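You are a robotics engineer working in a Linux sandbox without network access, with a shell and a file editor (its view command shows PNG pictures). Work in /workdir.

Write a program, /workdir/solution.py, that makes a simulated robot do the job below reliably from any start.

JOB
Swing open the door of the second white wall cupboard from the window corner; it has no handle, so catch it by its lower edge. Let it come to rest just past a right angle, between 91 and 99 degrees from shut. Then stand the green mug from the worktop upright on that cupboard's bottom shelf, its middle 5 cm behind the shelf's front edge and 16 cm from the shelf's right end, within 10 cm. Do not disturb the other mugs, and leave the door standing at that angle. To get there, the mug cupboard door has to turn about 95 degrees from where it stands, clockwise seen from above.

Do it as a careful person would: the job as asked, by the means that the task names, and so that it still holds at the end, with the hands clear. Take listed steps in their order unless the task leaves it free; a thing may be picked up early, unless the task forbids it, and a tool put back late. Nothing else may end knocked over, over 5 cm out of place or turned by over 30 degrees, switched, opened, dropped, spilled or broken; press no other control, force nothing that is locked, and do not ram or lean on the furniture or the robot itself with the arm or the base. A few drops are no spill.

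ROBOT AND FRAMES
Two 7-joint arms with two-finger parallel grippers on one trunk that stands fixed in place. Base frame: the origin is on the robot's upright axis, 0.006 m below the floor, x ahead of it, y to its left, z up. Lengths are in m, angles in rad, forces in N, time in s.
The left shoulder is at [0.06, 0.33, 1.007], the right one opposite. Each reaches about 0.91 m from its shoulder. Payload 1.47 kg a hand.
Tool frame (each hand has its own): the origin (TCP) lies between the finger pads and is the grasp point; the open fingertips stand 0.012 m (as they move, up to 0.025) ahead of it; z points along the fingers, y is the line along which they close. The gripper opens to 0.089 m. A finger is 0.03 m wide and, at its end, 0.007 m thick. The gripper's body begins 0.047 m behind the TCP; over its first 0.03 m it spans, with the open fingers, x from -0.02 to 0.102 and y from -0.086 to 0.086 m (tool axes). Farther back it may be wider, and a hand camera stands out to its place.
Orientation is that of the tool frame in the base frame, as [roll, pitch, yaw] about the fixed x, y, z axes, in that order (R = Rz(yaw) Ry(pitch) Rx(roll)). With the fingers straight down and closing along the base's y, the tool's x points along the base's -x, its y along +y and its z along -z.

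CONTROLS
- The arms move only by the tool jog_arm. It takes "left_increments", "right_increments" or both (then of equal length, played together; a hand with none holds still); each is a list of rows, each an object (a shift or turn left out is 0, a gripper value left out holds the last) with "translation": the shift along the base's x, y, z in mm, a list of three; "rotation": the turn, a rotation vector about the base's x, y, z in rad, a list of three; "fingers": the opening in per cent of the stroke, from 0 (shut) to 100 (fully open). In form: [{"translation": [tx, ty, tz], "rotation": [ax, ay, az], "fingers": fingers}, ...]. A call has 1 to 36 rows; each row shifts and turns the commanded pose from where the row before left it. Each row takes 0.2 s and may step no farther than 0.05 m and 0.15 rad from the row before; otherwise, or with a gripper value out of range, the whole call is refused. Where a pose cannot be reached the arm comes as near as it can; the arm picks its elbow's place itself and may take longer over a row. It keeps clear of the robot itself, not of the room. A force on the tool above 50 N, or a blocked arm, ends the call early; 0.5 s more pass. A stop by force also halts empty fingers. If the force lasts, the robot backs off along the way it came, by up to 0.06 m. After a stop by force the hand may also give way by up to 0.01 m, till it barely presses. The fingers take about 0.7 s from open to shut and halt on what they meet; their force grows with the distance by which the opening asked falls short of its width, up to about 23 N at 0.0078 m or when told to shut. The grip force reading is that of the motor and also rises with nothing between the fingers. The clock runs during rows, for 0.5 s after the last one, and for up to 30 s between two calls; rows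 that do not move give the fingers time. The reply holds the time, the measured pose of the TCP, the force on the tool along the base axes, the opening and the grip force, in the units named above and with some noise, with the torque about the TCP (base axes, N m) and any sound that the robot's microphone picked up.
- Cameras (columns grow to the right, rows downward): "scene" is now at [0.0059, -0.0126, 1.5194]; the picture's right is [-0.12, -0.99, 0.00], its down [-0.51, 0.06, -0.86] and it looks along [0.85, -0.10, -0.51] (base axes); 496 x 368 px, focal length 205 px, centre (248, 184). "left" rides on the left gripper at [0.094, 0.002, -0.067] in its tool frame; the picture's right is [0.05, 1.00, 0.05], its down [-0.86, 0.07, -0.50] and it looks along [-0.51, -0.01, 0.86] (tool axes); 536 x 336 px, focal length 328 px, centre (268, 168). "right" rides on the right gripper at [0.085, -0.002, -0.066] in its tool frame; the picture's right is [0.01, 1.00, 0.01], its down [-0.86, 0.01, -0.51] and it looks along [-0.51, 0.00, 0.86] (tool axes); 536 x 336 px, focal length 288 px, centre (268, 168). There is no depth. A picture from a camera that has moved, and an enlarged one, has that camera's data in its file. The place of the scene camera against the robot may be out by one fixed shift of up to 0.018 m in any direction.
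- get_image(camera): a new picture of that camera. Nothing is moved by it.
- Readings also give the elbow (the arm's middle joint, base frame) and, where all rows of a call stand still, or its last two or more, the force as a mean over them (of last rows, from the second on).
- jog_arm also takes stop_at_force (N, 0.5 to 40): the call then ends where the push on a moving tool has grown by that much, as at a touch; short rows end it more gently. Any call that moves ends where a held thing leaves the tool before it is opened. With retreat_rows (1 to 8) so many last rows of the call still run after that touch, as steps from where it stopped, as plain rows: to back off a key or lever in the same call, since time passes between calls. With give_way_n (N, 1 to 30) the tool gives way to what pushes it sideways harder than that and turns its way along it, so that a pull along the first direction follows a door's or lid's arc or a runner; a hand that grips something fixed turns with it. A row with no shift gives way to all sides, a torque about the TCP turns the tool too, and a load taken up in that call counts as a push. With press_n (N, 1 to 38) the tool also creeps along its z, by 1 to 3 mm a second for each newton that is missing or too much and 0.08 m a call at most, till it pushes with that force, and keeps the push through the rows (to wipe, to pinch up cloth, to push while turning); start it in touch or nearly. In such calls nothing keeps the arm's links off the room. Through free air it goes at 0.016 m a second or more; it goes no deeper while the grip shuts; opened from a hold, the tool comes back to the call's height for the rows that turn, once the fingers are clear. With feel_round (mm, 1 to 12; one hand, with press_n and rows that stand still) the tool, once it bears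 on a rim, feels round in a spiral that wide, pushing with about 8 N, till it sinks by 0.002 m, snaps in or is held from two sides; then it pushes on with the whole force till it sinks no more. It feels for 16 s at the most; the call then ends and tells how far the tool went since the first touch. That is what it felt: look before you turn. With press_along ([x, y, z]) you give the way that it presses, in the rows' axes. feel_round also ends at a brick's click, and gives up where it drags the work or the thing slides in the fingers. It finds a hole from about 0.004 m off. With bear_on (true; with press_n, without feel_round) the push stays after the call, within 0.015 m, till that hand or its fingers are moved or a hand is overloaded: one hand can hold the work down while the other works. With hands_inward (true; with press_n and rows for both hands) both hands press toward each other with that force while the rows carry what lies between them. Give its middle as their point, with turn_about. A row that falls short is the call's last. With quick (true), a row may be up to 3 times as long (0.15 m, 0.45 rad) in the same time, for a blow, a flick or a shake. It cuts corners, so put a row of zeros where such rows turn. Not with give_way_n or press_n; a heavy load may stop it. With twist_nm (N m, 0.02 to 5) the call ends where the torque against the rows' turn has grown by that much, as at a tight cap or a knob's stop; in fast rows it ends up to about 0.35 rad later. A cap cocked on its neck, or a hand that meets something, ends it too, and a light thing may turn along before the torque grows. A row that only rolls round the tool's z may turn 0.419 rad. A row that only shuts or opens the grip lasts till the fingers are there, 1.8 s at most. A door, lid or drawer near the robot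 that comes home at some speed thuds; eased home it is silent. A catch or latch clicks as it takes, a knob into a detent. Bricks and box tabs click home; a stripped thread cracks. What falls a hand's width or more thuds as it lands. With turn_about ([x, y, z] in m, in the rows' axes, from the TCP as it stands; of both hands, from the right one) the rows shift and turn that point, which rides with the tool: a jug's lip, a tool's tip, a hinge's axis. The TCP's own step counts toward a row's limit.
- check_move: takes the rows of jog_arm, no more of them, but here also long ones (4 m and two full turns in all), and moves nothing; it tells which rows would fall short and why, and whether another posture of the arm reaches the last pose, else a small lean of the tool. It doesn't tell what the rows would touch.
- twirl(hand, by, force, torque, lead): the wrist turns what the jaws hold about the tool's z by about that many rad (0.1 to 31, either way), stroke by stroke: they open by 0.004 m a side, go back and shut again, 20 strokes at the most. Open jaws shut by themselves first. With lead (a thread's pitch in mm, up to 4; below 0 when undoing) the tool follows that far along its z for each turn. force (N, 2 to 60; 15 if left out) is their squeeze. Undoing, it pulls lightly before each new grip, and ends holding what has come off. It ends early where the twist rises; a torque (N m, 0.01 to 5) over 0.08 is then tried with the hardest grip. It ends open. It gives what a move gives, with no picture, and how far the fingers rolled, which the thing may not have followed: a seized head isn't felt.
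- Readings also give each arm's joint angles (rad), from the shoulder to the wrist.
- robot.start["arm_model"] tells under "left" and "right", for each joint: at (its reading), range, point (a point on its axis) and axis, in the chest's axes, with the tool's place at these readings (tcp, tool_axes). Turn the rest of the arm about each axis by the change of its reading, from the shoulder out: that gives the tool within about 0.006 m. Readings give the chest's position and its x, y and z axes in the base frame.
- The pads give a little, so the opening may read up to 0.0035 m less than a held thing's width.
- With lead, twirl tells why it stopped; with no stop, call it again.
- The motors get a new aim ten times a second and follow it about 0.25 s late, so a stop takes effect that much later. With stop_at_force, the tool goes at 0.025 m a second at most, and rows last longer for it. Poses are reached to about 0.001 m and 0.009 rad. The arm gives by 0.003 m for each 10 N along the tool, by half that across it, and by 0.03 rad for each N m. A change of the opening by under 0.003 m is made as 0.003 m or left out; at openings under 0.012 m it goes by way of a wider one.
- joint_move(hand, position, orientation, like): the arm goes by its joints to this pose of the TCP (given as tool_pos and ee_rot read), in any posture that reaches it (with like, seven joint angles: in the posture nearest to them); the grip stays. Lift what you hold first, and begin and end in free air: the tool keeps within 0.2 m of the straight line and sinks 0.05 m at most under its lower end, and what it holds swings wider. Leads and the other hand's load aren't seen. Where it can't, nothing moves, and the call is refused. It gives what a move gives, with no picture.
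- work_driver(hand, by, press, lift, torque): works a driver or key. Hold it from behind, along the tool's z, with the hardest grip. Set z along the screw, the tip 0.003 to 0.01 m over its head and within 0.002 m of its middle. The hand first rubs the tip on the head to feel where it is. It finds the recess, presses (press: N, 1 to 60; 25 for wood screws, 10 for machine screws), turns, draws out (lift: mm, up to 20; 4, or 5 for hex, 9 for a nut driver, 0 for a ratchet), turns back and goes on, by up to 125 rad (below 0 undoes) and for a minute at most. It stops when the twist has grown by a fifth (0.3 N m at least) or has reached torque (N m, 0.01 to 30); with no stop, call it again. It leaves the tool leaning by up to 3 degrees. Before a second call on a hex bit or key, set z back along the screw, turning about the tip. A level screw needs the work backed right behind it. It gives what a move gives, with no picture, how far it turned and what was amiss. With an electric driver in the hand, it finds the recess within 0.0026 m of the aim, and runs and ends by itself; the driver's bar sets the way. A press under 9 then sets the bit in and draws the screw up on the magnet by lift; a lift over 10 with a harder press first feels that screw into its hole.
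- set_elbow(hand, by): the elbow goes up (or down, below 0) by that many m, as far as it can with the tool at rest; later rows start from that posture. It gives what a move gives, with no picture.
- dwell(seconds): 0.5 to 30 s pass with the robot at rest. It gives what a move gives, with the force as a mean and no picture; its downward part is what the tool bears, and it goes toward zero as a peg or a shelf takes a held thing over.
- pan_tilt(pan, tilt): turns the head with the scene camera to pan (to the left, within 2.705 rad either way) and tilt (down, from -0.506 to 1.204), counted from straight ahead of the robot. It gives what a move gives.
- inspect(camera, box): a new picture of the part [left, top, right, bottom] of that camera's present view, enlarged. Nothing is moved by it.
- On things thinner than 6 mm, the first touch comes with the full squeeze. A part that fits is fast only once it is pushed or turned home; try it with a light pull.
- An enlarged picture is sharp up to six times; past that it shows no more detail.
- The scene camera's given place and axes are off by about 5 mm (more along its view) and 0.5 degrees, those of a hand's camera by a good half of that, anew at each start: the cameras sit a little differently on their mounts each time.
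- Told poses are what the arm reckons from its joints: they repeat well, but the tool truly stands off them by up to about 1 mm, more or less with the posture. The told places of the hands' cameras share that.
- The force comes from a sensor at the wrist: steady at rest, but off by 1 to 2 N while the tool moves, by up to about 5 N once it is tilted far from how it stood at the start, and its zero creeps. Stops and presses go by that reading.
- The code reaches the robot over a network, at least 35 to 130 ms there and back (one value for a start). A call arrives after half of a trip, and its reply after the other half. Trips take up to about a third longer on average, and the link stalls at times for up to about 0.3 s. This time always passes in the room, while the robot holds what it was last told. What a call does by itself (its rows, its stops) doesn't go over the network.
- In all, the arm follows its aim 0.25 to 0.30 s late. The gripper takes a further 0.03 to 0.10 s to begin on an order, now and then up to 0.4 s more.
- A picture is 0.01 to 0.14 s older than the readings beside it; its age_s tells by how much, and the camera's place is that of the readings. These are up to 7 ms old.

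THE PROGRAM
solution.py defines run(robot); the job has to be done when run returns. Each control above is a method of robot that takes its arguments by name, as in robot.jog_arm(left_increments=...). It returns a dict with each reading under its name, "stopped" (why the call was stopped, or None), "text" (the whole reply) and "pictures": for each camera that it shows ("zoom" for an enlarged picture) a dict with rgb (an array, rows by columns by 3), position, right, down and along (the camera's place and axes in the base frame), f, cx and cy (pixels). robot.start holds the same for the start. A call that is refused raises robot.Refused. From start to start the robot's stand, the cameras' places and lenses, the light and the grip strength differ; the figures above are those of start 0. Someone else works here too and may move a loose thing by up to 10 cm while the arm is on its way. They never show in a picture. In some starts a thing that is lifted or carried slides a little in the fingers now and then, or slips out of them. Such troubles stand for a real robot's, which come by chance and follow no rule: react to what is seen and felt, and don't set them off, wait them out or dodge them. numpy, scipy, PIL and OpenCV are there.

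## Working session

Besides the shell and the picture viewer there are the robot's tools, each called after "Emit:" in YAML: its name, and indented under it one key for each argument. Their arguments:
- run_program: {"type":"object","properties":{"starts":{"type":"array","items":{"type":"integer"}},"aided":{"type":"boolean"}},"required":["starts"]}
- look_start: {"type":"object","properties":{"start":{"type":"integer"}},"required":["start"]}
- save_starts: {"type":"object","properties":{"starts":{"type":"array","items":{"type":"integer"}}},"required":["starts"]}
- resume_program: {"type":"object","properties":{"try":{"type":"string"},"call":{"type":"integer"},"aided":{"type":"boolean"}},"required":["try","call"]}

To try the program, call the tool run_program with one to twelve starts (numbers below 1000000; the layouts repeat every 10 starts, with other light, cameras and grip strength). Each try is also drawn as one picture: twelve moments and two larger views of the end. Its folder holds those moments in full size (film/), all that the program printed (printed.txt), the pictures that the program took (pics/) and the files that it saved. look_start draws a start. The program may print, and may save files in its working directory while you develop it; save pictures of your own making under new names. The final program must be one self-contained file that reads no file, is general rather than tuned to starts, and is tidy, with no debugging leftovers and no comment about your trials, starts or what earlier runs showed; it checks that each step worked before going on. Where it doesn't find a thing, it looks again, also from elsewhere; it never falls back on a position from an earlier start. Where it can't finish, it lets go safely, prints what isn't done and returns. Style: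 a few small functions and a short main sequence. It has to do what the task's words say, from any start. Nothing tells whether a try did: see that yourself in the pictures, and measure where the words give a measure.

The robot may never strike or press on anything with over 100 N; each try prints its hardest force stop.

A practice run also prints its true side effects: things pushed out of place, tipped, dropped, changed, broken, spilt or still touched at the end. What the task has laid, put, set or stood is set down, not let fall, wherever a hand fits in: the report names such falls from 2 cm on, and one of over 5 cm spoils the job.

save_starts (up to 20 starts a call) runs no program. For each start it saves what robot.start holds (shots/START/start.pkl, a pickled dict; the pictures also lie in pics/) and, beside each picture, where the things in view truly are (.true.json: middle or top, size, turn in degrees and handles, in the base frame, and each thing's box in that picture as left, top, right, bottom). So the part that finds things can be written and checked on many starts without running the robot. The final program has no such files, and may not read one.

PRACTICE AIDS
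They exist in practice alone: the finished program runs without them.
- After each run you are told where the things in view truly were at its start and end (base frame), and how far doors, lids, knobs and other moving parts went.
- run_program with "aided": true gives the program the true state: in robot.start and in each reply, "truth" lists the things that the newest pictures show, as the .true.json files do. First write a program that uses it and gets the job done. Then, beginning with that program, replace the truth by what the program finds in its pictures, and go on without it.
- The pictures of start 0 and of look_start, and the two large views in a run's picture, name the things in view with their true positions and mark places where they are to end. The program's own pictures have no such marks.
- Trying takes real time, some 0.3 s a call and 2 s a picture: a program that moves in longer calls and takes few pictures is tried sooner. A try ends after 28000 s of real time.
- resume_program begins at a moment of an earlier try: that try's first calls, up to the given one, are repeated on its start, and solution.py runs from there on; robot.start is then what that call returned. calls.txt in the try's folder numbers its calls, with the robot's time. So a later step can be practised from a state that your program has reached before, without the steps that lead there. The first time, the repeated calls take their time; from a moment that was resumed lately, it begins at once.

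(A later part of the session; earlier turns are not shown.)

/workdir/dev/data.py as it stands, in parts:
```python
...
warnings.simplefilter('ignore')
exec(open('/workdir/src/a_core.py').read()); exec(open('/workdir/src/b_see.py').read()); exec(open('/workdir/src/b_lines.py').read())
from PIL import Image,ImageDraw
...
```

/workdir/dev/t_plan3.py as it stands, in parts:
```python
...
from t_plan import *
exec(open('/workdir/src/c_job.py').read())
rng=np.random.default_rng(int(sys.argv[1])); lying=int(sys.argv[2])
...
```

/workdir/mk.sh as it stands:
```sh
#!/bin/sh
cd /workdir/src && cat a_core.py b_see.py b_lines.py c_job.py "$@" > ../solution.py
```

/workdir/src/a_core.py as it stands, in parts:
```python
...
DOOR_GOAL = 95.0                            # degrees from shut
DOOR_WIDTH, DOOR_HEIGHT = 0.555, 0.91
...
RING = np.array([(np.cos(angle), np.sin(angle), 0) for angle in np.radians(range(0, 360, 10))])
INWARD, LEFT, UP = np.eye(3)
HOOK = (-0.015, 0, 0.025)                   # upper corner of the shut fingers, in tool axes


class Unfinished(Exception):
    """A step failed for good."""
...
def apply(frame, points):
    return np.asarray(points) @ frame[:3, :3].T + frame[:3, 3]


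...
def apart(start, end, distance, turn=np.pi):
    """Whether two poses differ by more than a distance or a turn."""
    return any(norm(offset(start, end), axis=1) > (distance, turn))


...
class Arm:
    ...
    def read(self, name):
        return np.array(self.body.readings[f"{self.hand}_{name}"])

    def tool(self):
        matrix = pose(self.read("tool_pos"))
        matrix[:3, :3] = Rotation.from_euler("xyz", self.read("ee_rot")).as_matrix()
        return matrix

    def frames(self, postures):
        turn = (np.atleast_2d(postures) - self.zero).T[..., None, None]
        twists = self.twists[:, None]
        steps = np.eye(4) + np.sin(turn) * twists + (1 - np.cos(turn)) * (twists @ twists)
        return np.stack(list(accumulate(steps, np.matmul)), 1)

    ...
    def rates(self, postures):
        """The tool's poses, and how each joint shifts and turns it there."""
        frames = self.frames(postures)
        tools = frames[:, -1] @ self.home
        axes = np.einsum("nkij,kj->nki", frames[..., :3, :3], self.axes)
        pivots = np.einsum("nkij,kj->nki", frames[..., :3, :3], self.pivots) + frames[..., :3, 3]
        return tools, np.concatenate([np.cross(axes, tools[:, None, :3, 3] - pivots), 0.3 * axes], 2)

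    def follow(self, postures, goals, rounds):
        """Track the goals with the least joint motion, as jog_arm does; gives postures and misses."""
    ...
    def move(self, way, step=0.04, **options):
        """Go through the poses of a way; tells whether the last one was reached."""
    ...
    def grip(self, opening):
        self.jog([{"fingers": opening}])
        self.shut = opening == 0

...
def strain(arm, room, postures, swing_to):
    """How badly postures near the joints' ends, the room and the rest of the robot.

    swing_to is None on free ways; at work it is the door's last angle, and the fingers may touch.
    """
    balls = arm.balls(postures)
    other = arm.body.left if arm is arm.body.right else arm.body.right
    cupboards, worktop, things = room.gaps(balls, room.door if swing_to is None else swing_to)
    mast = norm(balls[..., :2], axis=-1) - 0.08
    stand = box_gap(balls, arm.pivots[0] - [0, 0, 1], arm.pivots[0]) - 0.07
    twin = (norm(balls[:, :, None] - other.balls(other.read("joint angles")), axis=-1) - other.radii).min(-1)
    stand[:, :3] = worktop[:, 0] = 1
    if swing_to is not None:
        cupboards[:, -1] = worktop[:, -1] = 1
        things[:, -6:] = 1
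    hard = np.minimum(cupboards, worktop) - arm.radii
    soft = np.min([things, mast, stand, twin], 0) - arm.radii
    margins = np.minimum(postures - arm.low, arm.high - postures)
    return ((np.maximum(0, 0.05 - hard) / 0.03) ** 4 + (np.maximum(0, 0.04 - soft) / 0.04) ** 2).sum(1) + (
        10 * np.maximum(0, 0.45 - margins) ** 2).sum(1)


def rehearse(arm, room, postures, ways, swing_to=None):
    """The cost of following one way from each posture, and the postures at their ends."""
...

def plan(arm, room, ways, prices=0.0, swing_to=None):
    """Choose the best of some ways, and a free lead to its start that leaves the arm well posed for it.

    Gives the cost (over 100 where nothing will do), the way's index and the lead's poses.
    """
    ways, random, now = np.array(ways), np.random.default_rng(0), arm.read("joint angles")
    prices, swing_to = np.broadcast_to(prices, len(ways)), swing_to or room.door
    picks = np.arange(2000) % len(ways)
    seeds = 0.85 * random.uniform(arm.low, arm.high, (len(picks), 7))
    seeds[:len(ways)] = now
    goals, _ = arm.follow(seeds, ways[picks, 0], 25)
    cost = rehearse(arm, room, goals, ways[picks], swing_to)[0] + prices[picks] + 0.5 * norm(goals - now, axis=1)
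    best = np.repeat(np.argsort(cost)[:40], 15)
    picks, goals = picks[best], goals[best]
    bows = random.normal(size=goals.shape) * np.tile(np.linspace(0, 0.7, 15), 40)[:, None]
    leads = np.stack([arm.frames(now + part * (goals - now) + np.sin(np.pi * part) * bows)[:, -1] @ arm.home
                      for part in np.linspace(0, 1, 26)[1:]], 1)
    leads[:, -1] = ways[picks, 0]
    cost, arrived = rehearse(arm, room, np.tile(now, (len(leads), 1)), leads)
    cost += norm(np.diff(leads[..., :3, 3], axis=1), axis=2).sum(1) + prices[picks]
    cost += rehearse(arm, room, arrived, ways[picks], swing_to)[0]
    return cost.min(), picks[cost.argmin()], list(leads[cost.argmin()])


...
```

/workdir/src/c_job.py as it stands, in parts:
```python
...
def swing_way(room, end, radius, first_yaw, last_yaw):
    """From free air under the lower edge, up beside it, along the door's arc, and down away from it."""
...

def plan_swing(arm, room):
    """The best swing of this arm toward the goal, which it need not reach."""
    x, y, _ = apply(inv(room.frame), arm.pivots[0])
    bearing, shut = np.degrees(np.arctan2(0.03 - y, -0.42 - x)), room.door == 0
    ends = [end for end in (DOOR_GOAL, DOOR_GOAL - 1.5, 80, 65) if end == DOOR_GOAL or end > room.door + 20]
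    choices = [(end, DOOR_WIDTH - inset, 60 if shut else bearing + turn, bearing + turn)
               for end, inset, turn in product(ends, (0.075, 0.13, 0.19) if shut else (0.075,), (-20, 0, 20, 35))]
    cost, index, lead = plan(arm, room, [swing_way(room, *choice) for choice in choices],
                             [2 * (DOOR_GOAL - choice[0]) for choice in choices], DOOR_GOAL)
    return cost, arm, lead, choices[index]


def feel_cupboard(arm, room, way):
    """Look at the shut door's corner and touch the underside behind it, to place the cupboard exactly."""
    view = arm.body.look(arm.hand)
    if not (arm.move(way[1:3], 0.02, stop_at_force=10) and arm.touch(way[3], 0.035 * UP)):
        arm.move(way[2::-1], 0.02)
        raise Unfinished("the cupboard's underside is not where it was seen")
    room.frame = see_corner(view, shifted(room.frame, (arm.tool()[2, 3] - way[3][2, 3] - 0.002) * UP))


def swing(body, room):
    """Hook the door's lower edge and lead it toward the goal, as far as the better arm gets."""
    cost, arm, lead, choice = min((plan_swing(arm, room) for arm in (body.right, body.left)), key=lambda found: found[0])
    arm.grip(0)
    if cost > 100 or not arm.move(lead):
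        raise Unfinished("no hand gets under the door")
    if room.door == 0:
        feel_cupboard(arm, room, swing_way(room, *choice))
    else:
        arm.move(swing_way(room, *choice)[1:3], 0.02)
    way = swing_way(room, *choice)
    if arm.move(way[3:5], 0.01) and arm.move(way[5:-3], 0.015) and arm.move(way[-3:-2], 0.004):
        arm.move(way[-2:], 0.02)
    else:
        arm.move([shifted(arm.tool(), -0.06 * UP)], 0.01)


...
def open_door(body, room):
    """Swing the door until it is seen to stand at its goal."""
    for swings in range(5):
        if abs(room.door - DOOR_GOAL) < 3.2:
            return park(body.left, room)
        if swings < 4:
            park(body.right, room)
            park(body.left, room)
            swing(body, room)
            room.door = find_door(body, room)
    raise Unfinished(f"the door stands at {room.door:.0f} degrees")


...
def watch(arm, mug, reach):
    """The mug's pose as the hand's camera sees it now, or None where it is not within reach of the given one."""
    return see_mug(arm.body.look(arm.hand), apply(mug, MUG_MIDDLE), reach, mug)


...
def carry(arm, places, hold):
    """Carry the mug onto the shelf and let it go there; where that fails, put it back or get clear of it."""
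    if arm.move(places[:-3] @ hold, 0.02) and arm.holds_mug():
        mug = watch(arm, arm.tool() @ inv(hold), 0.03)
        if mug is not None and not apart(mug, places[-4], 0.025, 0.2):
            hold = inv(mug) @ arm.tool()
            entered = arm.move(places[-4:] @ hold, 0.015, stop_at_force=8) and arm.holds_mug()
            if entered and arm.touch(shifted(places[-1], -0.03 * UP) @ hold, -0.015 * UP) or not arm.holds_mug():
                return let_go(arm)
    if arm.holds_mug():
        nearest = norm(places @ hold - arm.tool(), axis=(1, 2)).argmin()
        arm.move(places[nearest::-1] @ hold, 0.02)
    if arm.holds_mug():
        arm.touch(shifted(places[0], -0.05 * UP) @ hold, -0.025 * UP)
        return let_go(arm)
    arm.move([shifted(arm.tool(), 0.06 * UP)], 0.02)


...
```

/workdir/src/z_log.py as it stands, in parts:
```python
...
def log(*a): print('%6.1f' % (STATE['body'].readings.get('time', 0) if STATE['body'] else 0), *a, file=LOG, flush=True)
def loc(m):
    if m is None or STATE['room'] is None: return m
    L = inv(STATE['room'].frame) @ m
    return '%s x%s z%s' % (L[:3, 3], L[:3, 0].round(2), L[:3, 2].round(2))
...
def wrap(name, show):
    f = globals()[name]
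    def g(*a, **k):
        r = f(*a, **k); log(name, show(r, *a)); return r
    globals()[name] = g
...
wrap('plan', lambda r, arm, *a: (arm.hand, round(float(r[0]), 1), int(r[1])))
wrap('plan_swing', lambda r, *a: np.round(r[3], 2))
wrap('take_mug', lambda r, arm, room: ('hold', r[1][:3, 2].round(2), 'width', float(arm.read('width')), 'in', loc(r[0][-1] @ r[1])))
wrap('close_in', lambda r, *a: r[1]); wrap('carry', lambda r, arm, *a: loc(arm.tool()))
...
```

```bash
cd /workdir && python - <<'E'
p='/workdir/src/a_core.py'; s=open(p).read()
s=s.replace('''"""How badly postures near the joints' ends, the room and the rest of the robot.''','''"""How badly postures near the room, the rest of the robot, the joints' ends and a singularity.''')
s=s.replace("""    return ((np.maximum(0, 0.05 - hard) / 0.03) ** 4 + (np.maximum(0, 0.04 - soft) / 0.04) ** 2).sum(1) + (
        10 * np.maximum(0, 0.45 - margins) ** 2).sum(1)
""","""    agility = np.linalg.svd(arm.rates(postures)[1], compute_uv=False)[:, -1:]
    return sum(((np.maximum(0, wanted - given) / unit) ** power).sum(1) for given, wanted, unit, power in (
        (hard, 0.05, 0.03, 4), (soft, 0.04, 0.04, 2), (margins, 0.45, 0.32, 2), (agility, 0.04, 0.01, 2)))
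""")
s=s[:s.index("def plan(arm")]+'''def forecast(arm, room, leads, ways, swing_to):
    """The cost of each free lead from the arm's present posture, with its way after it."""
    cost, arrived = rehearse(arm, room, np.tile(arm.read("joint angles"), (len(leads), 1)), leads)
    return cost + rehearse(arm, room, arrived, ways, swing_to)[0]


def plan(arm, room, ways, prices, swing_to):
    """Choose the best of some ways, and a free lead to its start that leaves the arm well posed for it.

    Gives the cost (over 100 where nothing will do), the way's index and the lead's poses.
    """
    ways, prices, now = np.array(ways), np.broadcast_to(prices, len(ways)), arm.read("joint angles")
    picks = np.arange(2000) % len(ways)
    seeds = 0.85 * RANDOM.uniform(arm.low, arm.high, (len(picks), 7))
    seeds[:len(ways)] = now
    goals, _ = arm.follow(seeds, ways[picks, 0], 25)
    cost = rehearse(arm, room, goals, ways[picks], swing_to)[0] + prices[picks] + 0.5 * norm(goals - now, axis=1)
    best = np.repeat(np.argsort(cost)[:40], 15)
    picks, goals = picks[best], goals[best]
    bows = RANDOM.normal(size=goals.shape) * np.tile(np.linspace(0, 0.7, 15), 40)[:, None]
    leads = np.stack([arm.frames(now + part * (goals - now) + np.sin(np.pi * part) * bows)[:, -1] @ arm.home
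                      for part in np.linspace(0, 1, 26)[1:]], 1)
    leads[:, -1] = ways[picks, 0]
    lengths = norm(np.diff(leads[..., :3, 3], axis=1), axis=2).sum(1)
    cost = forecast(arm, room, leads, ways[picks], swing_to) + lengths + prices[picks]
    return cost.min(), picks[cost.argmin()], leads[cost.argmin()]


def travel(arm, room, ways, prices=0.0, swing_to=None):
    """Go to the start of the best of some ways, planning anew where the arm's posture turns out badly.

    Gives the way's index, or None where the arm does not get there.
    """
    swing_to = swing_to or room.door
    for _ in range(4):
        cost, index, lead = plan(arm, room, ways, prices, swing_to)
        if cost < 100 and all(
                arm.move(lead[done - 5:done]) and forecast(arm, room, lead[None, done:], np.array([ways[index]]), swing_to) < cost + 10
                for done in range(5, len(lead) + 1, 5)):
            return index
    return None
'''
s=s.replace("INWARD, LEFT, UP = np.eye(3)\n","INWARD, LEFT, UP = np.eye(3)\nRANDOM = np.random.default_rng(0)\n")
open(p,'w').write(s)
p='/workdir/src/c_job.py'; s=open(p).read()
old=s[s.index("def plan_swing"):s.index("def feel_cupboard")]
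s=s.replace(old,'''def swings(arm, room):
    """This arm's swings toward the goal, which they need not reach: their settings, ways and prices."""
    x, y, _ = apply(inv(room.frame), arm.pivots[0])
    bearing, shut = np.degrees(np.arctan2(0.03 - y, -0.42 - x)), room.door == 0
    ends = [end for end in (DOOR_GOAL, DOOR_GOAL - 1.5, 80, 65) if end == DOOR_GOAL or end > room.door + 20]
    settings = [(end, DOOR_WIDTH - inset, 60 if shut else bearing + turn, bearing + turn)
                for end, inset, turn in product(ends, (0.075, 0.13, 0.19) if shut else (0.075,), (-20, 0, 20, 35))]
    return settings, [swing_way(room, *each) for each in settings], [2 * (DOOR_GOAL - each[0]) for each in settings]


''')
s=s.replace("""    cost, arm, lead, choice = min((plan_swing(arm, room) for arm in (body.right, body.left)), key=lambda found: found[0])
    arm.grip(0)
    if cost > 100 or not arm.move(lead):
        raise Unfinished("no hand gets under the door")
    if room.door == 0:
        feel_cupboard(arm, room, swing_way(room, *choice))
    else:
        arm.move(swing_way(room, *choice)[1:3], 0.02)
    way = swing_way(room, *choice)
""","""    arm = min(body.right, body.left, key=lambda arm: plan(arm, room, *swings(arm, room)[1:], DOOR_GOAL)[0])
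    settings, ways, prices = swings(arm, room)
    arm.grip(0)
    index = travel(arm, room, ways, prices, DOOR_GOAL)
    if index is None:
        raise Unfinished("no hand gets under the door")
    if room.door == 0:
        feel_cupboard(arm, room, ways[index])
    else:
        arm.move(ways[index][1:3], 0.02)
    way = swing_way(room, *settings[index])
""")
s=s.replace("""    for swings in range(5):""","""    for tries in range(5):""").replace("if swings < 4","if tries < 4")
s=s.replace("""        mug = watch(arm, arm.tool() @ inv(hold), 0.03)
        if mug is not None and not apart(mug, places[-4], 0.025, 0.2):
""","""        mug = watch(arm, places[-4], 0.05)
        mug = places[-4] if mug is None else mug
        if not apart(mug, places[-4], 0.025, 0.2):
""")
open(p,'w').write(s)
p='/workdir/src/z_log.py'; s=open(p).read()
s=s.replace("wrap('plan_swing', lambda r, *a: np.round(r[3], 2))\n","")
s+='''
_forecast = forecast
def forecast(arm, room, leads, ways, swing_to):
    r = _forecast(arm, room, leads, ways, swing_to)
    if len(leads) == 1: log('   rest', r.round(1), arm.read('joint angles'))
    return r
_swing = swing
def swing(body, room):
    _swing(body, room); log('swung', loc(body.right.tool()), loc(body.left.tool()))
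'''
open(p,'w').write(s)
E
./mk.sh z_log.py && python -c "import solution" && rm -f log.txt
```

```text
(no output)
```

Emit:
run_program:
  starts: [10,13,61,63,64,65,66,67,68,69,70,80]

```text
start 10: the program ran to its end; ended at 131 s after 45 calls; force stops 0; side effects: check towel is still touched; picture: runs/018_start10/film.png
truly, at the start (base frame, m): mug cupboard door middle [0.828, -0.242, 1.796], turned to 0.0 degrees (shut 0.0, open 100.0); mug middle [0.565, -0.387, 0.962], turned -40.0 degrees
truly, at the end (base frame, m): mug cupboard door middle [0.795, 0.164, 1.796], turned to 94.6 degrees (shut 0.0, open 100.0); mug middle [0.808, -0.395, 1.405], turned 26.0 degrees; mug middle [0.892, -0.457, 1.405], turned -131.0 degrees; mug middle [0.908, -0.259, 1.405], turned -129.0 degrees; teacup middle [0.779, -0.429, 1.686], turned -101.0 degrees; teacup middle [0.864, -0.319, 1.686], turned -89.0 degrees; mug middle [0.995, -0.334, 1.405], turned -128.0 degrees; teacup middle [0.91, -0.483, 1.686], turned -131.0 degrees; mug middle [1.007, -0.139, 1.405], turned -130.0 degrees; teacup middle [0.99, -0.32, 1.686], turned -159.0 degrees
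truly, parts that move: mug cupboard door turns from 0 (shut) to 100 (open) degrees: 0 at the start, 0 to 94.6 on the way, 94.6 at the end; kettle lid turns from 0 (shut) to 82 (open) degrees: -0 at the start, -0 to -0 on the way, -0 at the end; kettle switch turns from 0 (shut) to 14 (open) degrees: 0 at the start, 0 to 0 on the way, 0 at the end; plate cupboard door turns from 0 (shut) to 100 (open) degrees: 0 at the start, 0 to 0 on the way, 0 at the end; dishwasher start button slides from 0 (shut) to 2 (open) mm: -0 at the start, -0 to -0 on the way, -0 at the end
Done: the mug stands on the shelf and the door at 94 degrees.

start 13: the program ran to its end; ended at 177 s after 75 calls; force stops 0; side effects: none; picture: runs/018_start13/film.png
truly, at the start (base frame, m): mug cupboard door middle [0.812, -0.327, 1.794], turned to 0.0 degrees (shut 0.0, open 100.0); mug middle [0.534, -0.444, 0.96], turned -46.0 degrees
truly, at the end (base frame, m): mug cupboard door middle [0.817, 0.077, 1.794], turned to 93.5 degrees (shut 0.0, open 100.0); mug middle [0.806, -0.452, 1.403], turned 4.0 degrees; teacup middle [0.726, -0.489, 1.684], turned -155.0 degrees; mug middle [0.853, -0.548, 1.403], turned -137.0 degrees; mug middle [0.889, -0.353, 1.403], turned -135.0 degrees; teacup middle [0.882, -0.38, 1.684], turned -126.0 degrees; mug middle [0.968, -0.436, 1.403], turned -134.0 degrees; teacup middle [0.914, -0.528, 1.684], turned -99.0 degrees; kettle lid middle [0.801, -0.316, 1.129], turned to -0.0 degrees (shut 0.0, open 82.0); mug middle [1.0, -0.244, 1.403], turned -136.0 degrees; teacup middle [0.989, -0.251, 1.684], turned -150.0 degrees; mug middle [1.081, -0.326, 1.403], turned -134.0 degrees; teacup middle [1.03, -0.454, 1.684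], turned -138.0 degrees
truly, parts that move: mug cupboard door turns from 0 (shut) to 100 (open) degrees: 0 at the start, 0 to 93.5 on the way, 93.5 at the end; kettle lid turns from 0 (shut) to 82 (open) degrees: -0 at the start, -0 to -0 on the way, -0 at the end; kettle switch turns from 0 (shut) to 14 (open) degrees: 0 at the start, 0 to 0 on the way, 0 at the end
Done: the mug stands on the shelf and the door at 94 degrees.

start 61: the program ran to its end; ended at 118 s after 45 calls; force stops 0; side effects: none; picture: runs/018_start61/film.png
truly, at the start (base frame, m): mug cupboard door middle [0.386, -0.839, 1.784], turned to 0.0 degrees (shut 0.0, open 100.0); mug middle [0.105, -0.73, 0.95], turned -90.0 degrees
truly, at the end (base frame, m): mug cupboard door middle [0.675, -0.553, 1.784], turned to 94.4 degrees (shut 0.0, open 100.0); mug middle [0.299, -0.922, 1.393], turned -37.0 degrees; mug middle [0.424, -0.912, 1.393], turned -179.0 degrees; teacup middle [0.228, -0.936, 1.674], turned -148.0 degrees; mug middle [0.262, -1.027, 1.393], turned 179.0 degrees; teacup middle [0.369, -0.912, 1.674], turned 137.0 degrees; mug middle [0.422, -1.027, 1.393], turned -178.0 degrees; mug middle [0.58, -0.911, 1.393], turned -180.0 degrees; kettle lid middle [0.386, -0.824, 1.119], turned to -0.0 degrees (shut 0.0, open 82.0); teacup middle [0.219, -1.073, 1.674], turned 142.0 degrees; teacup middle [0.556, -0.927, 1.674], turned 158.0 degrees; teacup middle [0.454, -1.065, 1.674], turned -131.0 degrees; mug middle [0.58, -1.026, 1.393], turned -178.0 degrees
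truly, parts that move: mug cupboard door turns from 0 (shut) to 100 (open) degrees: 0 at the start, 0 to 94.4 on the way, 94.4 at the end; kettle lid turns from 0 (shut) to 82 (open) degrees: -0 at the start, -0 to -0 on the way, -0 at the end; dishwasher program dial turns from 0 (shut) to 240 (open) degrees: 0 at the start, 0 to 0 on the way, 0 at the end; kettle switch turns from 0 (shut) to 14 (open) degrees: 0 at the start, 0 to 0 on the way, 0 at the end
Done: the mug stands on the shelf and the door at 94 degrees.

start 63: the program ran to its end; ended at 120 s after 45 calls; force stops 0; side effects: none; picture: runs/018_start63/film.png
truly, at the start (base frame, m): mug cupboard door middle [0.812, -0.327, 1.794], turned to 0.0 degrees (shut 0.0, open 100.0); mug middle [0.534, -0.444, 0.96], turned -46.0 degrees
truly, at the end (base frame, m): mug cupboard door middle [0.822, 0.081, 1.794], turned to 94.7 degrees (shut 0.0, open 100.0); mug middle [0.807, -0.441, 1.403], turned 38.0 degrees; teacup middle [0.726, -0.489, 1.684], turned -155.0 degrees; mug middle [0.853, -0.548, 1.403], turned -137.0 degrees; mug middle [0.889, -0.353, 1.403], turned -135.0 degrees; teacup middle [0.882, -0.38, 1.684], turned -126.0 degrees; mug middle [0.968, -0.436, 1.403], turned -134.0 degrees; teacup middle [0.914, -0.528, 1.684], turned -99.0 degrees; kettle lid middle [0.801, -0.316, 1.129], turned to -0.0 degrees (shut 0.0, open 82.0); mug middle [1.0, -0.244, 1.403], turned -136.0 degrees; teacup middle [0.989, -0.251, 1.684], turned -150.0 degrees; teacup middle [1.03, -0.454, 1.684], turned -138.0 degrees; mug middle [1.081, -0.326, 1.403], turned -134.0 degrees
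truly, parts that move: mug cupboard door turns from 0 (shut) to 100 (open) degrees: 0 at the start, 0 to 94.7 on the way, 94.7 at the end; kettle lid turns from 0 (shut) to 82 (open) degrees: -0 at the start, -0 to -0 on the way, -0 at the end; kettle switch turns from 0 (shut) to 14 (open) degrees: 0 at the start, 0 to 0 on the way, 0 at the end; dishwasher start button slides from 0 (shut) to 2 (open) mm: -0 at the start, -0 to -0 on the way, -0 at the end
Done: the mug stands on the shelf and the door at 94 degrees.

start 64: the program ran to its end; ended at 137 s after 52 calls; force stops 0; side effects: none; picture: runs/018_start64/film.png
truly, at the start (base frame, m): mug cupboard door middle [0.441, -0.833, 1.792], turned to 0.0 degrees (shut 0.0, open 100.0); mug middle [0.154, -0.742, 0.958], turned -86.0 degrees
truly, at the end (base frame, m): mug cupboard door middle [0.714, -0.529, 1.792], turned to 94.9 degrees (shut 0.0, open 100.0); mug middle [0.363, -0.913, 1.401], turned -31.0 degrees; mug middle [0.484, -0.902, 1.401], turned -175.0 degrees; teacup middle [0.287, -0.912, 1.682], turned -165.0 degrees; mug middle [0.33, -1.028, 1.401], turned -177.0 degrees; teacup middle [0.474, -0.904, 1.682], turned -178.0 degrees; mug middle [0.49, -1.017, 1.401], turned -175.0 degrees; teacup middle [0.348, -1.019, 1.682], turned 163.0 degrees; mug middle [0.639, -0.891, 1.401], turned -176.0 degrees; kettle lid middle [0.44, -0.817, 1.127], turned to -0.0 degrees (shut 0.0, open 82.0); teacup middle [0.468, -1.021, 1.682], turned 129.0 degrees; teacup middle [0.637, -0.894, 1.682], turned -174.0 degrees; mug middle [0.647, -1.007, 1.401], turned -174.0 degrees; teacup middle [0.627, -0.988, 1.682], turned 142.0 degrees
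truly, parts that move: mug cupboard door turns from 0 (shut) to 100 (open) degrees: 0 at the start, 0 to 94.9 on the way, 94.9 at the end; kettle lid turns from 0 (shut) to 82 (open) degrees: -0 at the start, -0 to -0 on the way, -0 at the end; kettle switch turns from 0 (shut) to 14 (open) degrees: 0 at the start, 0 to 0 on the way, 0 at the end; dishwasher start button slides from 0 (shut) to 2 (open) mm: -0 at the start, -0 to -0 on the way, -0 at the end
Done: the mug stands on the shelf and the door at 95 degrees.

start 65: the program ran to its end; ended at 134 s after 54 calls; force stops 0; side effects: none; picture: runs/018_start65/film.png
truly, at the start (base frame, m): mug cupboard door middle [0.43, -0.728, 1.781], turned to 0.0 degrees (shut 0.0, open 100.0); mug middle [0.141, -0.643, 0.947], turned -85.0 degrees; kettle lid middle [0.428, -0.713, 1.116], turned to -0.0 degrees (shut 0.0, open 82.0)
truly, at the end (base frame, m): mug cupboard door middle [0.696, -0.419, 1.781], turned to 94.9 degrees (shut 0.0, open 100.0); mug middle [0.353, -0.817, 1.39], turned -29.0 degrees; teacup middle [0.272, -0.817, 1.671], turned -149.0 degrees; mug middle [0.474, -0.797, 1.39], turned -174.0 degrees; mug middle [0.322, -0.925, 1.39], turned -176.0 degrees; teacup middle [0.449, -0.8, 1.671], turned 163.0 degrees; mug middle [0.482, -0.912, 1.39], turned -173.0 degrees; teacup middle [0.379, -0.944, 1.671], turned -148.0 degrees; mug middle [0.629, -0.783, 1.39], turned -175.0 degrees; kettle lid middle [0.428, -0.713, 1.116], turned to -0.0 degrees (shut 0.0, open 82.0); teacup middle [0.603, -0.786, 1.671], turned -157.0 degrees; teacup middle [0.516, -0.965, 1.671], turned -137.0 degrees; mug middle [0.639, -0.898, 1.39], turned -173.0 degrees
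truly, parts that move: mug cupboard door turns from 0 (shut) to 100 (open) degrees: 0 at the start, 0 to 94.9 on the way, 94.9 at the end; kettle lid turns from 0 (shut) to 82 (open) degrees: -0 at the start, -0 to -0 on the way, -0 at the end; dishwasher program dial turns from 0 (shut) to 240 (open) degrees: 0 at the start, 0 to 0 on the way, 0 at the end; kettle switch turns from 0 (shut) to 14 (open) degrees: 0 at the start, 0 to 0 on the way, 0 at the end
Done: the mug stands on the shelf and the door at 95 degrees.

start 66: the program ran to its end; ended at 122 s after 45 calls; force stops 0; side effects: none; picture: runs/018_start66/film.png
truly, at the start (base frame, m): mug cupboard door middle [0.767, -0.417, 1.786], turned to 0.0 degrees (shut 0.0, open 100.0); mug middle [0.481, -0.509, 0.952], turned -51.0 degrees
truly, at the end (base frame, m): mug cupboard door middle [0.815, -0.009, 1.786], turned to 95.5 degrees (shut 0.0, open 100.0); mug middle [0.75, -0.515, 1.395], turned 34.0 degrees; teacup middle [0.685, -0.564, 1.676], turned -172.0 degrees; mug middle [0.789, -0.64, 1.395], turned -142.0 degrees; mug middle [0.842, -0.449, 1.395], turned -140.0 degrees; teacup middle [0.832, -0.491, 1.676], turned -115.0 degrees; teacup middle [0.807, -0.677, 1.676], turned -103.0 degrees; mug middle [0.914, -0.539, 1.395], turned -139.0 degrees; teacup middle [0.91, -0.572, 1.676], turned -119.0 degrees; kettle lid middle [0.757, -0.405, 1.121], turned to -0.0 degrees (shut 0.0, open 82.0); mug middle [0.963, -0.35, 1.395], turned -141.0 degrees; teacup middle [0.94, -0.361, 1.676], turned -135.0 degrees; teacup middle [0.996, -0.447, 1.676], turned 170.0 degrees
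truly, parts that move: mug cupboard door turns from 0 (shut) to 100 (open) degrees: 0 at the start, 0 to 95.5 on the way, 95.5 at the end; kettle lid turns from 0 (shut) to 82 (open) degrees: -0 at the start, -0 to -0 on the way, -0 at the end; kettle switch turns from 0 (shut) to 14 (open) degrees: 0 at the start, 0 to 0 on the way, 0 at the end
Done: the mug stands on the shelf and the door at 96 degrees.

start 67: the program ran to its end; ended at 142 s after 59 calls; force stops 0; side effects: none; picture: runs/018_start67/film.png
truly, at the start (base frame, m): mug cupboard door middle [0.39, -0.798, 1.793], turned to 0.0 degrees (shut 0.0, open 100.0); mug middle [0.102, -0.712, 0.96], turned -85.0 degrees
truly, at the end (base frame, m): mug cupboard door middle [0.657, -0.49, 1.793], turned to 94.6 degrees (shut 0.0, open 100.0); mug middle [0.308, -0.883, 1.403], turned -40.0 degrees; mug middle [0.434, -0.867, 1.403], turned -174.0 degrees; mug middle [0.281, -0.995, 1.403], turned -176.0 degrees; teacup middle [0.232, -0.905, 1.684], turned -136.0 degrees; mug middle [0.441, -0.982, 1.403], turned -174.0 degrees; teacup middle [0.406, -0.887, 1.684], turned -138.0 degrees; teacup middle [0.306, -0.995, 1.684], turned -135.0 degrees; teacup middle [0.557, -0.871, 1.684], turned 172.0 degrees; mug middle [0.599, -0.969, 1.403], turned -173.0 degrees; teacup middle [0.45, -1.029, 1.684], turned 173.0 degrees
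truly, parts that move: mug cupboard door turns from 0 (shut) to 100 (open) degrees: 0 at the start, 0 to 94.6 on the way, 94.6 at the end; dishwasher program dial turns from 0 (shut) to 240 (open) degrees: 0 at the start, 0 to 0 on the way, 0 at the end; kettle lid turns from 0 (shut) to 82 (open) degrees: -0 at the start, -0 to -0 on the way, -0 at the end; kettle switch turns from 0 (shut) to 14 (open) degrees: 0 at the start, 0 to 0 on the way, 0 at the end
Done: the mug stands on the shelf and the door at 94 degrees.

start 68: the program ran to its end; ended at 259 s after 115 calls; force stops 0; side effects: none; picture: runs/018_start68/film.png
truly, at the start (base frame, m): mug cupboard door middle [0.523, -0.748, 1.796], turned to 0.0 degrees (shut 0.0, open 100.0); mug middle [0.235, -0.661, 0.963], turned -85.0 degrees
truly, at the end (base frame, m): mug cupboard door middle [0.795, -0.439, 1.796], turned to 95.7 degrees (shut 0.0, open 100.0); mug middle [0.446, -0.837, 1.406], turned -21.0 degrees; mug middle [0.567, -0.817, 1.406], turned -174.0 degrees; mug middle [0.414, -0.944, 1.406], turned -176.0 degrees; teacup middle [0.372, -0.839, 1.686], turned -162.0 degrees; mug middle [0.574, -0.932, 1.406], turned -174.0 degrees; teacup middle [0.557, -0.819, 1.686], turned -177.0 degrees; teacup middle [0.398, -0.965, 1.686], turned -130.0 degrees; mug middle [0.722, -0.803, 1.406], turned -175.0 degrees; teacup middle [0.534, -0.918, 1.686], turned 139.0 degrees; mug middle [0.732, -0.918, 1.406], turned -173.0 degrees; teacup middle [0.707, -0.818, 1.686], turned 178.0 degrees
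truly, parts that move: mug cupboard door turns from 0 (shut) to 100 (open) degrees: 0 at the start, 0 to 95.7 on the way, 95.7 at the end; kettle lid turns from 0 (shut) to 82 (open) degrees: -0 at the start, -0 to -0 on the way, -0 at the end; kettle switch turns from 0 (shut) to 14 (open) degrees: 0 at the start, 0 to 0 on the way, 0 at the end; plate cupboard door turns from 0 (shut) to 100 (open) degrees: 0 at the start, 0 to 0 on the way, 0 at the end; dishwasher program dial turns from 0 (shut) to 240 (open) degrees: 0 at the start, 0 to 0 on the way, 0 at the end; dishwasher power button slides from 0 (shut) to 2 (open) mm: -0 at the start, -0 to -0 on the way, -0 at the end
Done: the mug stands on the shelf and the door at 95 degrees.

start 69: the program ran to its end; ended at 148 s after 65 calls; force stops 0; side effects: mug broken; mug was dropped, not set down; mug was let fall 6127 cm into its place; picture: runs/018_start69/film.png
truly, at the start (base frame, m): mug cupboard door middle [0.347, -0.799, 1.796], turned to 0.0 degrees (shut 0.0, open 100.0); mug middle [0.065, -0.694, 0.962], turned -89.0 degrees
truly, at the end (base frame, m): mug cupboard door middle [0.633, -0.508, 1.796], turned to 94.8 degrees (shut 0.0, open 100.0); mug middle [10.21, -100.564, -59.969], turned -32.0 degrees; kettle switch middle [0.241, -0.816, 0.954], turned to 0.0 degrees (shut 0.0, open 14.0); kettle middle [0.341, -0.811, 1.03], turned -101.0 degrees; kettle base middle [0.346, -0.78, 0.928], turned -101.0 degrees; mug middle [0.386, -0.87, 1.405], turned -178.0 degrees; spoon rest middle [0.251, -0.987, 0.937], turned -89.0 degrees
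truly, parts that move: mug cupboard door turns from 0 (shut) to 100 (open) degrees: 0 at the start, 0 to 94.8 on the way, 94.8 at the end; kettle lid turns from 0 (shut) to 82 (open) degrees: -0 at the start, -0 to -0 on the way, -0 at the end; kettle switch turns from 0 (shut) to 14 (open) degrees: 0 at the start, 0 to 0 on the way, 0 at the end; dishwasher start button slides from 0 (shut) to 2 (open) mm: -0 at the start, -0 to -0 on the way, -0 at the end
Not done: the mug; the green mug is not in sight on the worktop.

start 70: the program ran to its end; ended at 133 s after 52 calls; force stops 0; side effects: none; picture: runs/018_start70/film.png
truly, at the start (base frame, m): mug cupboard door middle [0.828, -0.242, 1.796], turned to 0.0 degrees (shut 0.0, open 100.0); mug middle [0.565, -0.387, 0.962], turned -40.0 degrees
truly, at the end (base frame, m): mug cupboard door middle [0.796, 0.164, 1.796], turned to 94.7 degrees (shut 0.0, open 100.0); mug middle [0.834, -0.362, 1.405], turned -13.0 degrees; mug middle [0.892, -0.457, 1.405], turned -131.0 degrees; mug middle [0.908, -0.259, 1.405], turned -129.0 degrees; teacup middle [0.779, -0.429, 1.686], turned -101.0 degrees; teacup middle [0.864, -0.319, 1.686], turned -89.0 degrees; mug middle [0.995, -0.334, 1.405], turned -128.0 degrees; kettle lid middle [0.816, -0.232, 1.131], turned to -0.0 degrees (shut 0.0, open 82.0); teacup middle [0.91, -0.483, 1.686], turned -131.0 degrees; mug middle [1.007, -0.139, 1.405], turned -130.0 degrees; teacup middle [0.99, -0.32, 1.686], turned -159.0 degrees; teacup middle [0.984, -0.144, 1.686], turned -162.0 degrees
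truly, parts that move: mug cupboard door turns from 0 (shut) to 100 (open) degrees: 0 at the start, 0 to 94.7 on the way, 94.7 at the end; kettle lid turns from 0 (shut) to 82 (open) degrees: -0 at the start, -0 to -0 on the way, -0 at the end; kettle switch turns from 0 (shut) to 14 (open) degrees: 0 at the start, 0 to 0 on the way, 0 at the end; dishwasher start button slides from 0 (shut) to 2 (open) mm: -0 at the start, -0 to -0 on the way, -0 at the end
Done: the mug stands on the shelf and the door at 94 degrees.

start 80: the program ran to its end; ended at 171 s after 66 calls; force stops 0; side effects: mug tipped; plate wall door is still touched; check towel is still touched; picture: runs/018_start80/film.png
truly, at the start (base frame, m): mug cupboard door middle [0.828, -0.242, 1.796], turned to 0.0 degrees (shut 0.0, open 100.0); mug middle [0.565, -0.387, 0.962], turned -40.0 degrees
truly, at the end (base frame, m): mug cupboard door middle [0.79, 0.158, 1.796], turned to 93.0 degrees (shut 0.0, open 100.0); mug middle [0.621, -0.445, 0.946], turned 35.0 degrees; kettle switch middle [0.773, -0.333, 0.954], turned to 0.0 degrees (shut 0.0, open 14.0); kettle middle [0.833, -0.255, 1.03], turned -52.0 degrees; kettle base middle [0.814, -0.23, 0.928], turned -52.0 degrees; mug middle [0.892, -0.457, 1.405], turned -131.0 degrees; mug middle [0.908, -0.259, 1.405], turned -129.0 degrees
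truly, parts that move: mug cupboard door turns from 0 (shut) to 100 (open) degrees: 0 at the start, 0 to 93 on the way, 93 at the end; kettle lid turns from 0 (shut) to 82 (open) degrees: -0 at the start, -0 to -0 on the way, -0 at the end; kettle switch turns from 0 (shut) to 14 (open) degrees: 0 at the start, 0 to 0 on the way, 0 at the end; dishwasher start button slides from 0 (shut) to 2 (open) mm: -0 at the start, -0 to -0 on the way, -0 at the end
Not done: the mug; the green mug is out of reach.
```

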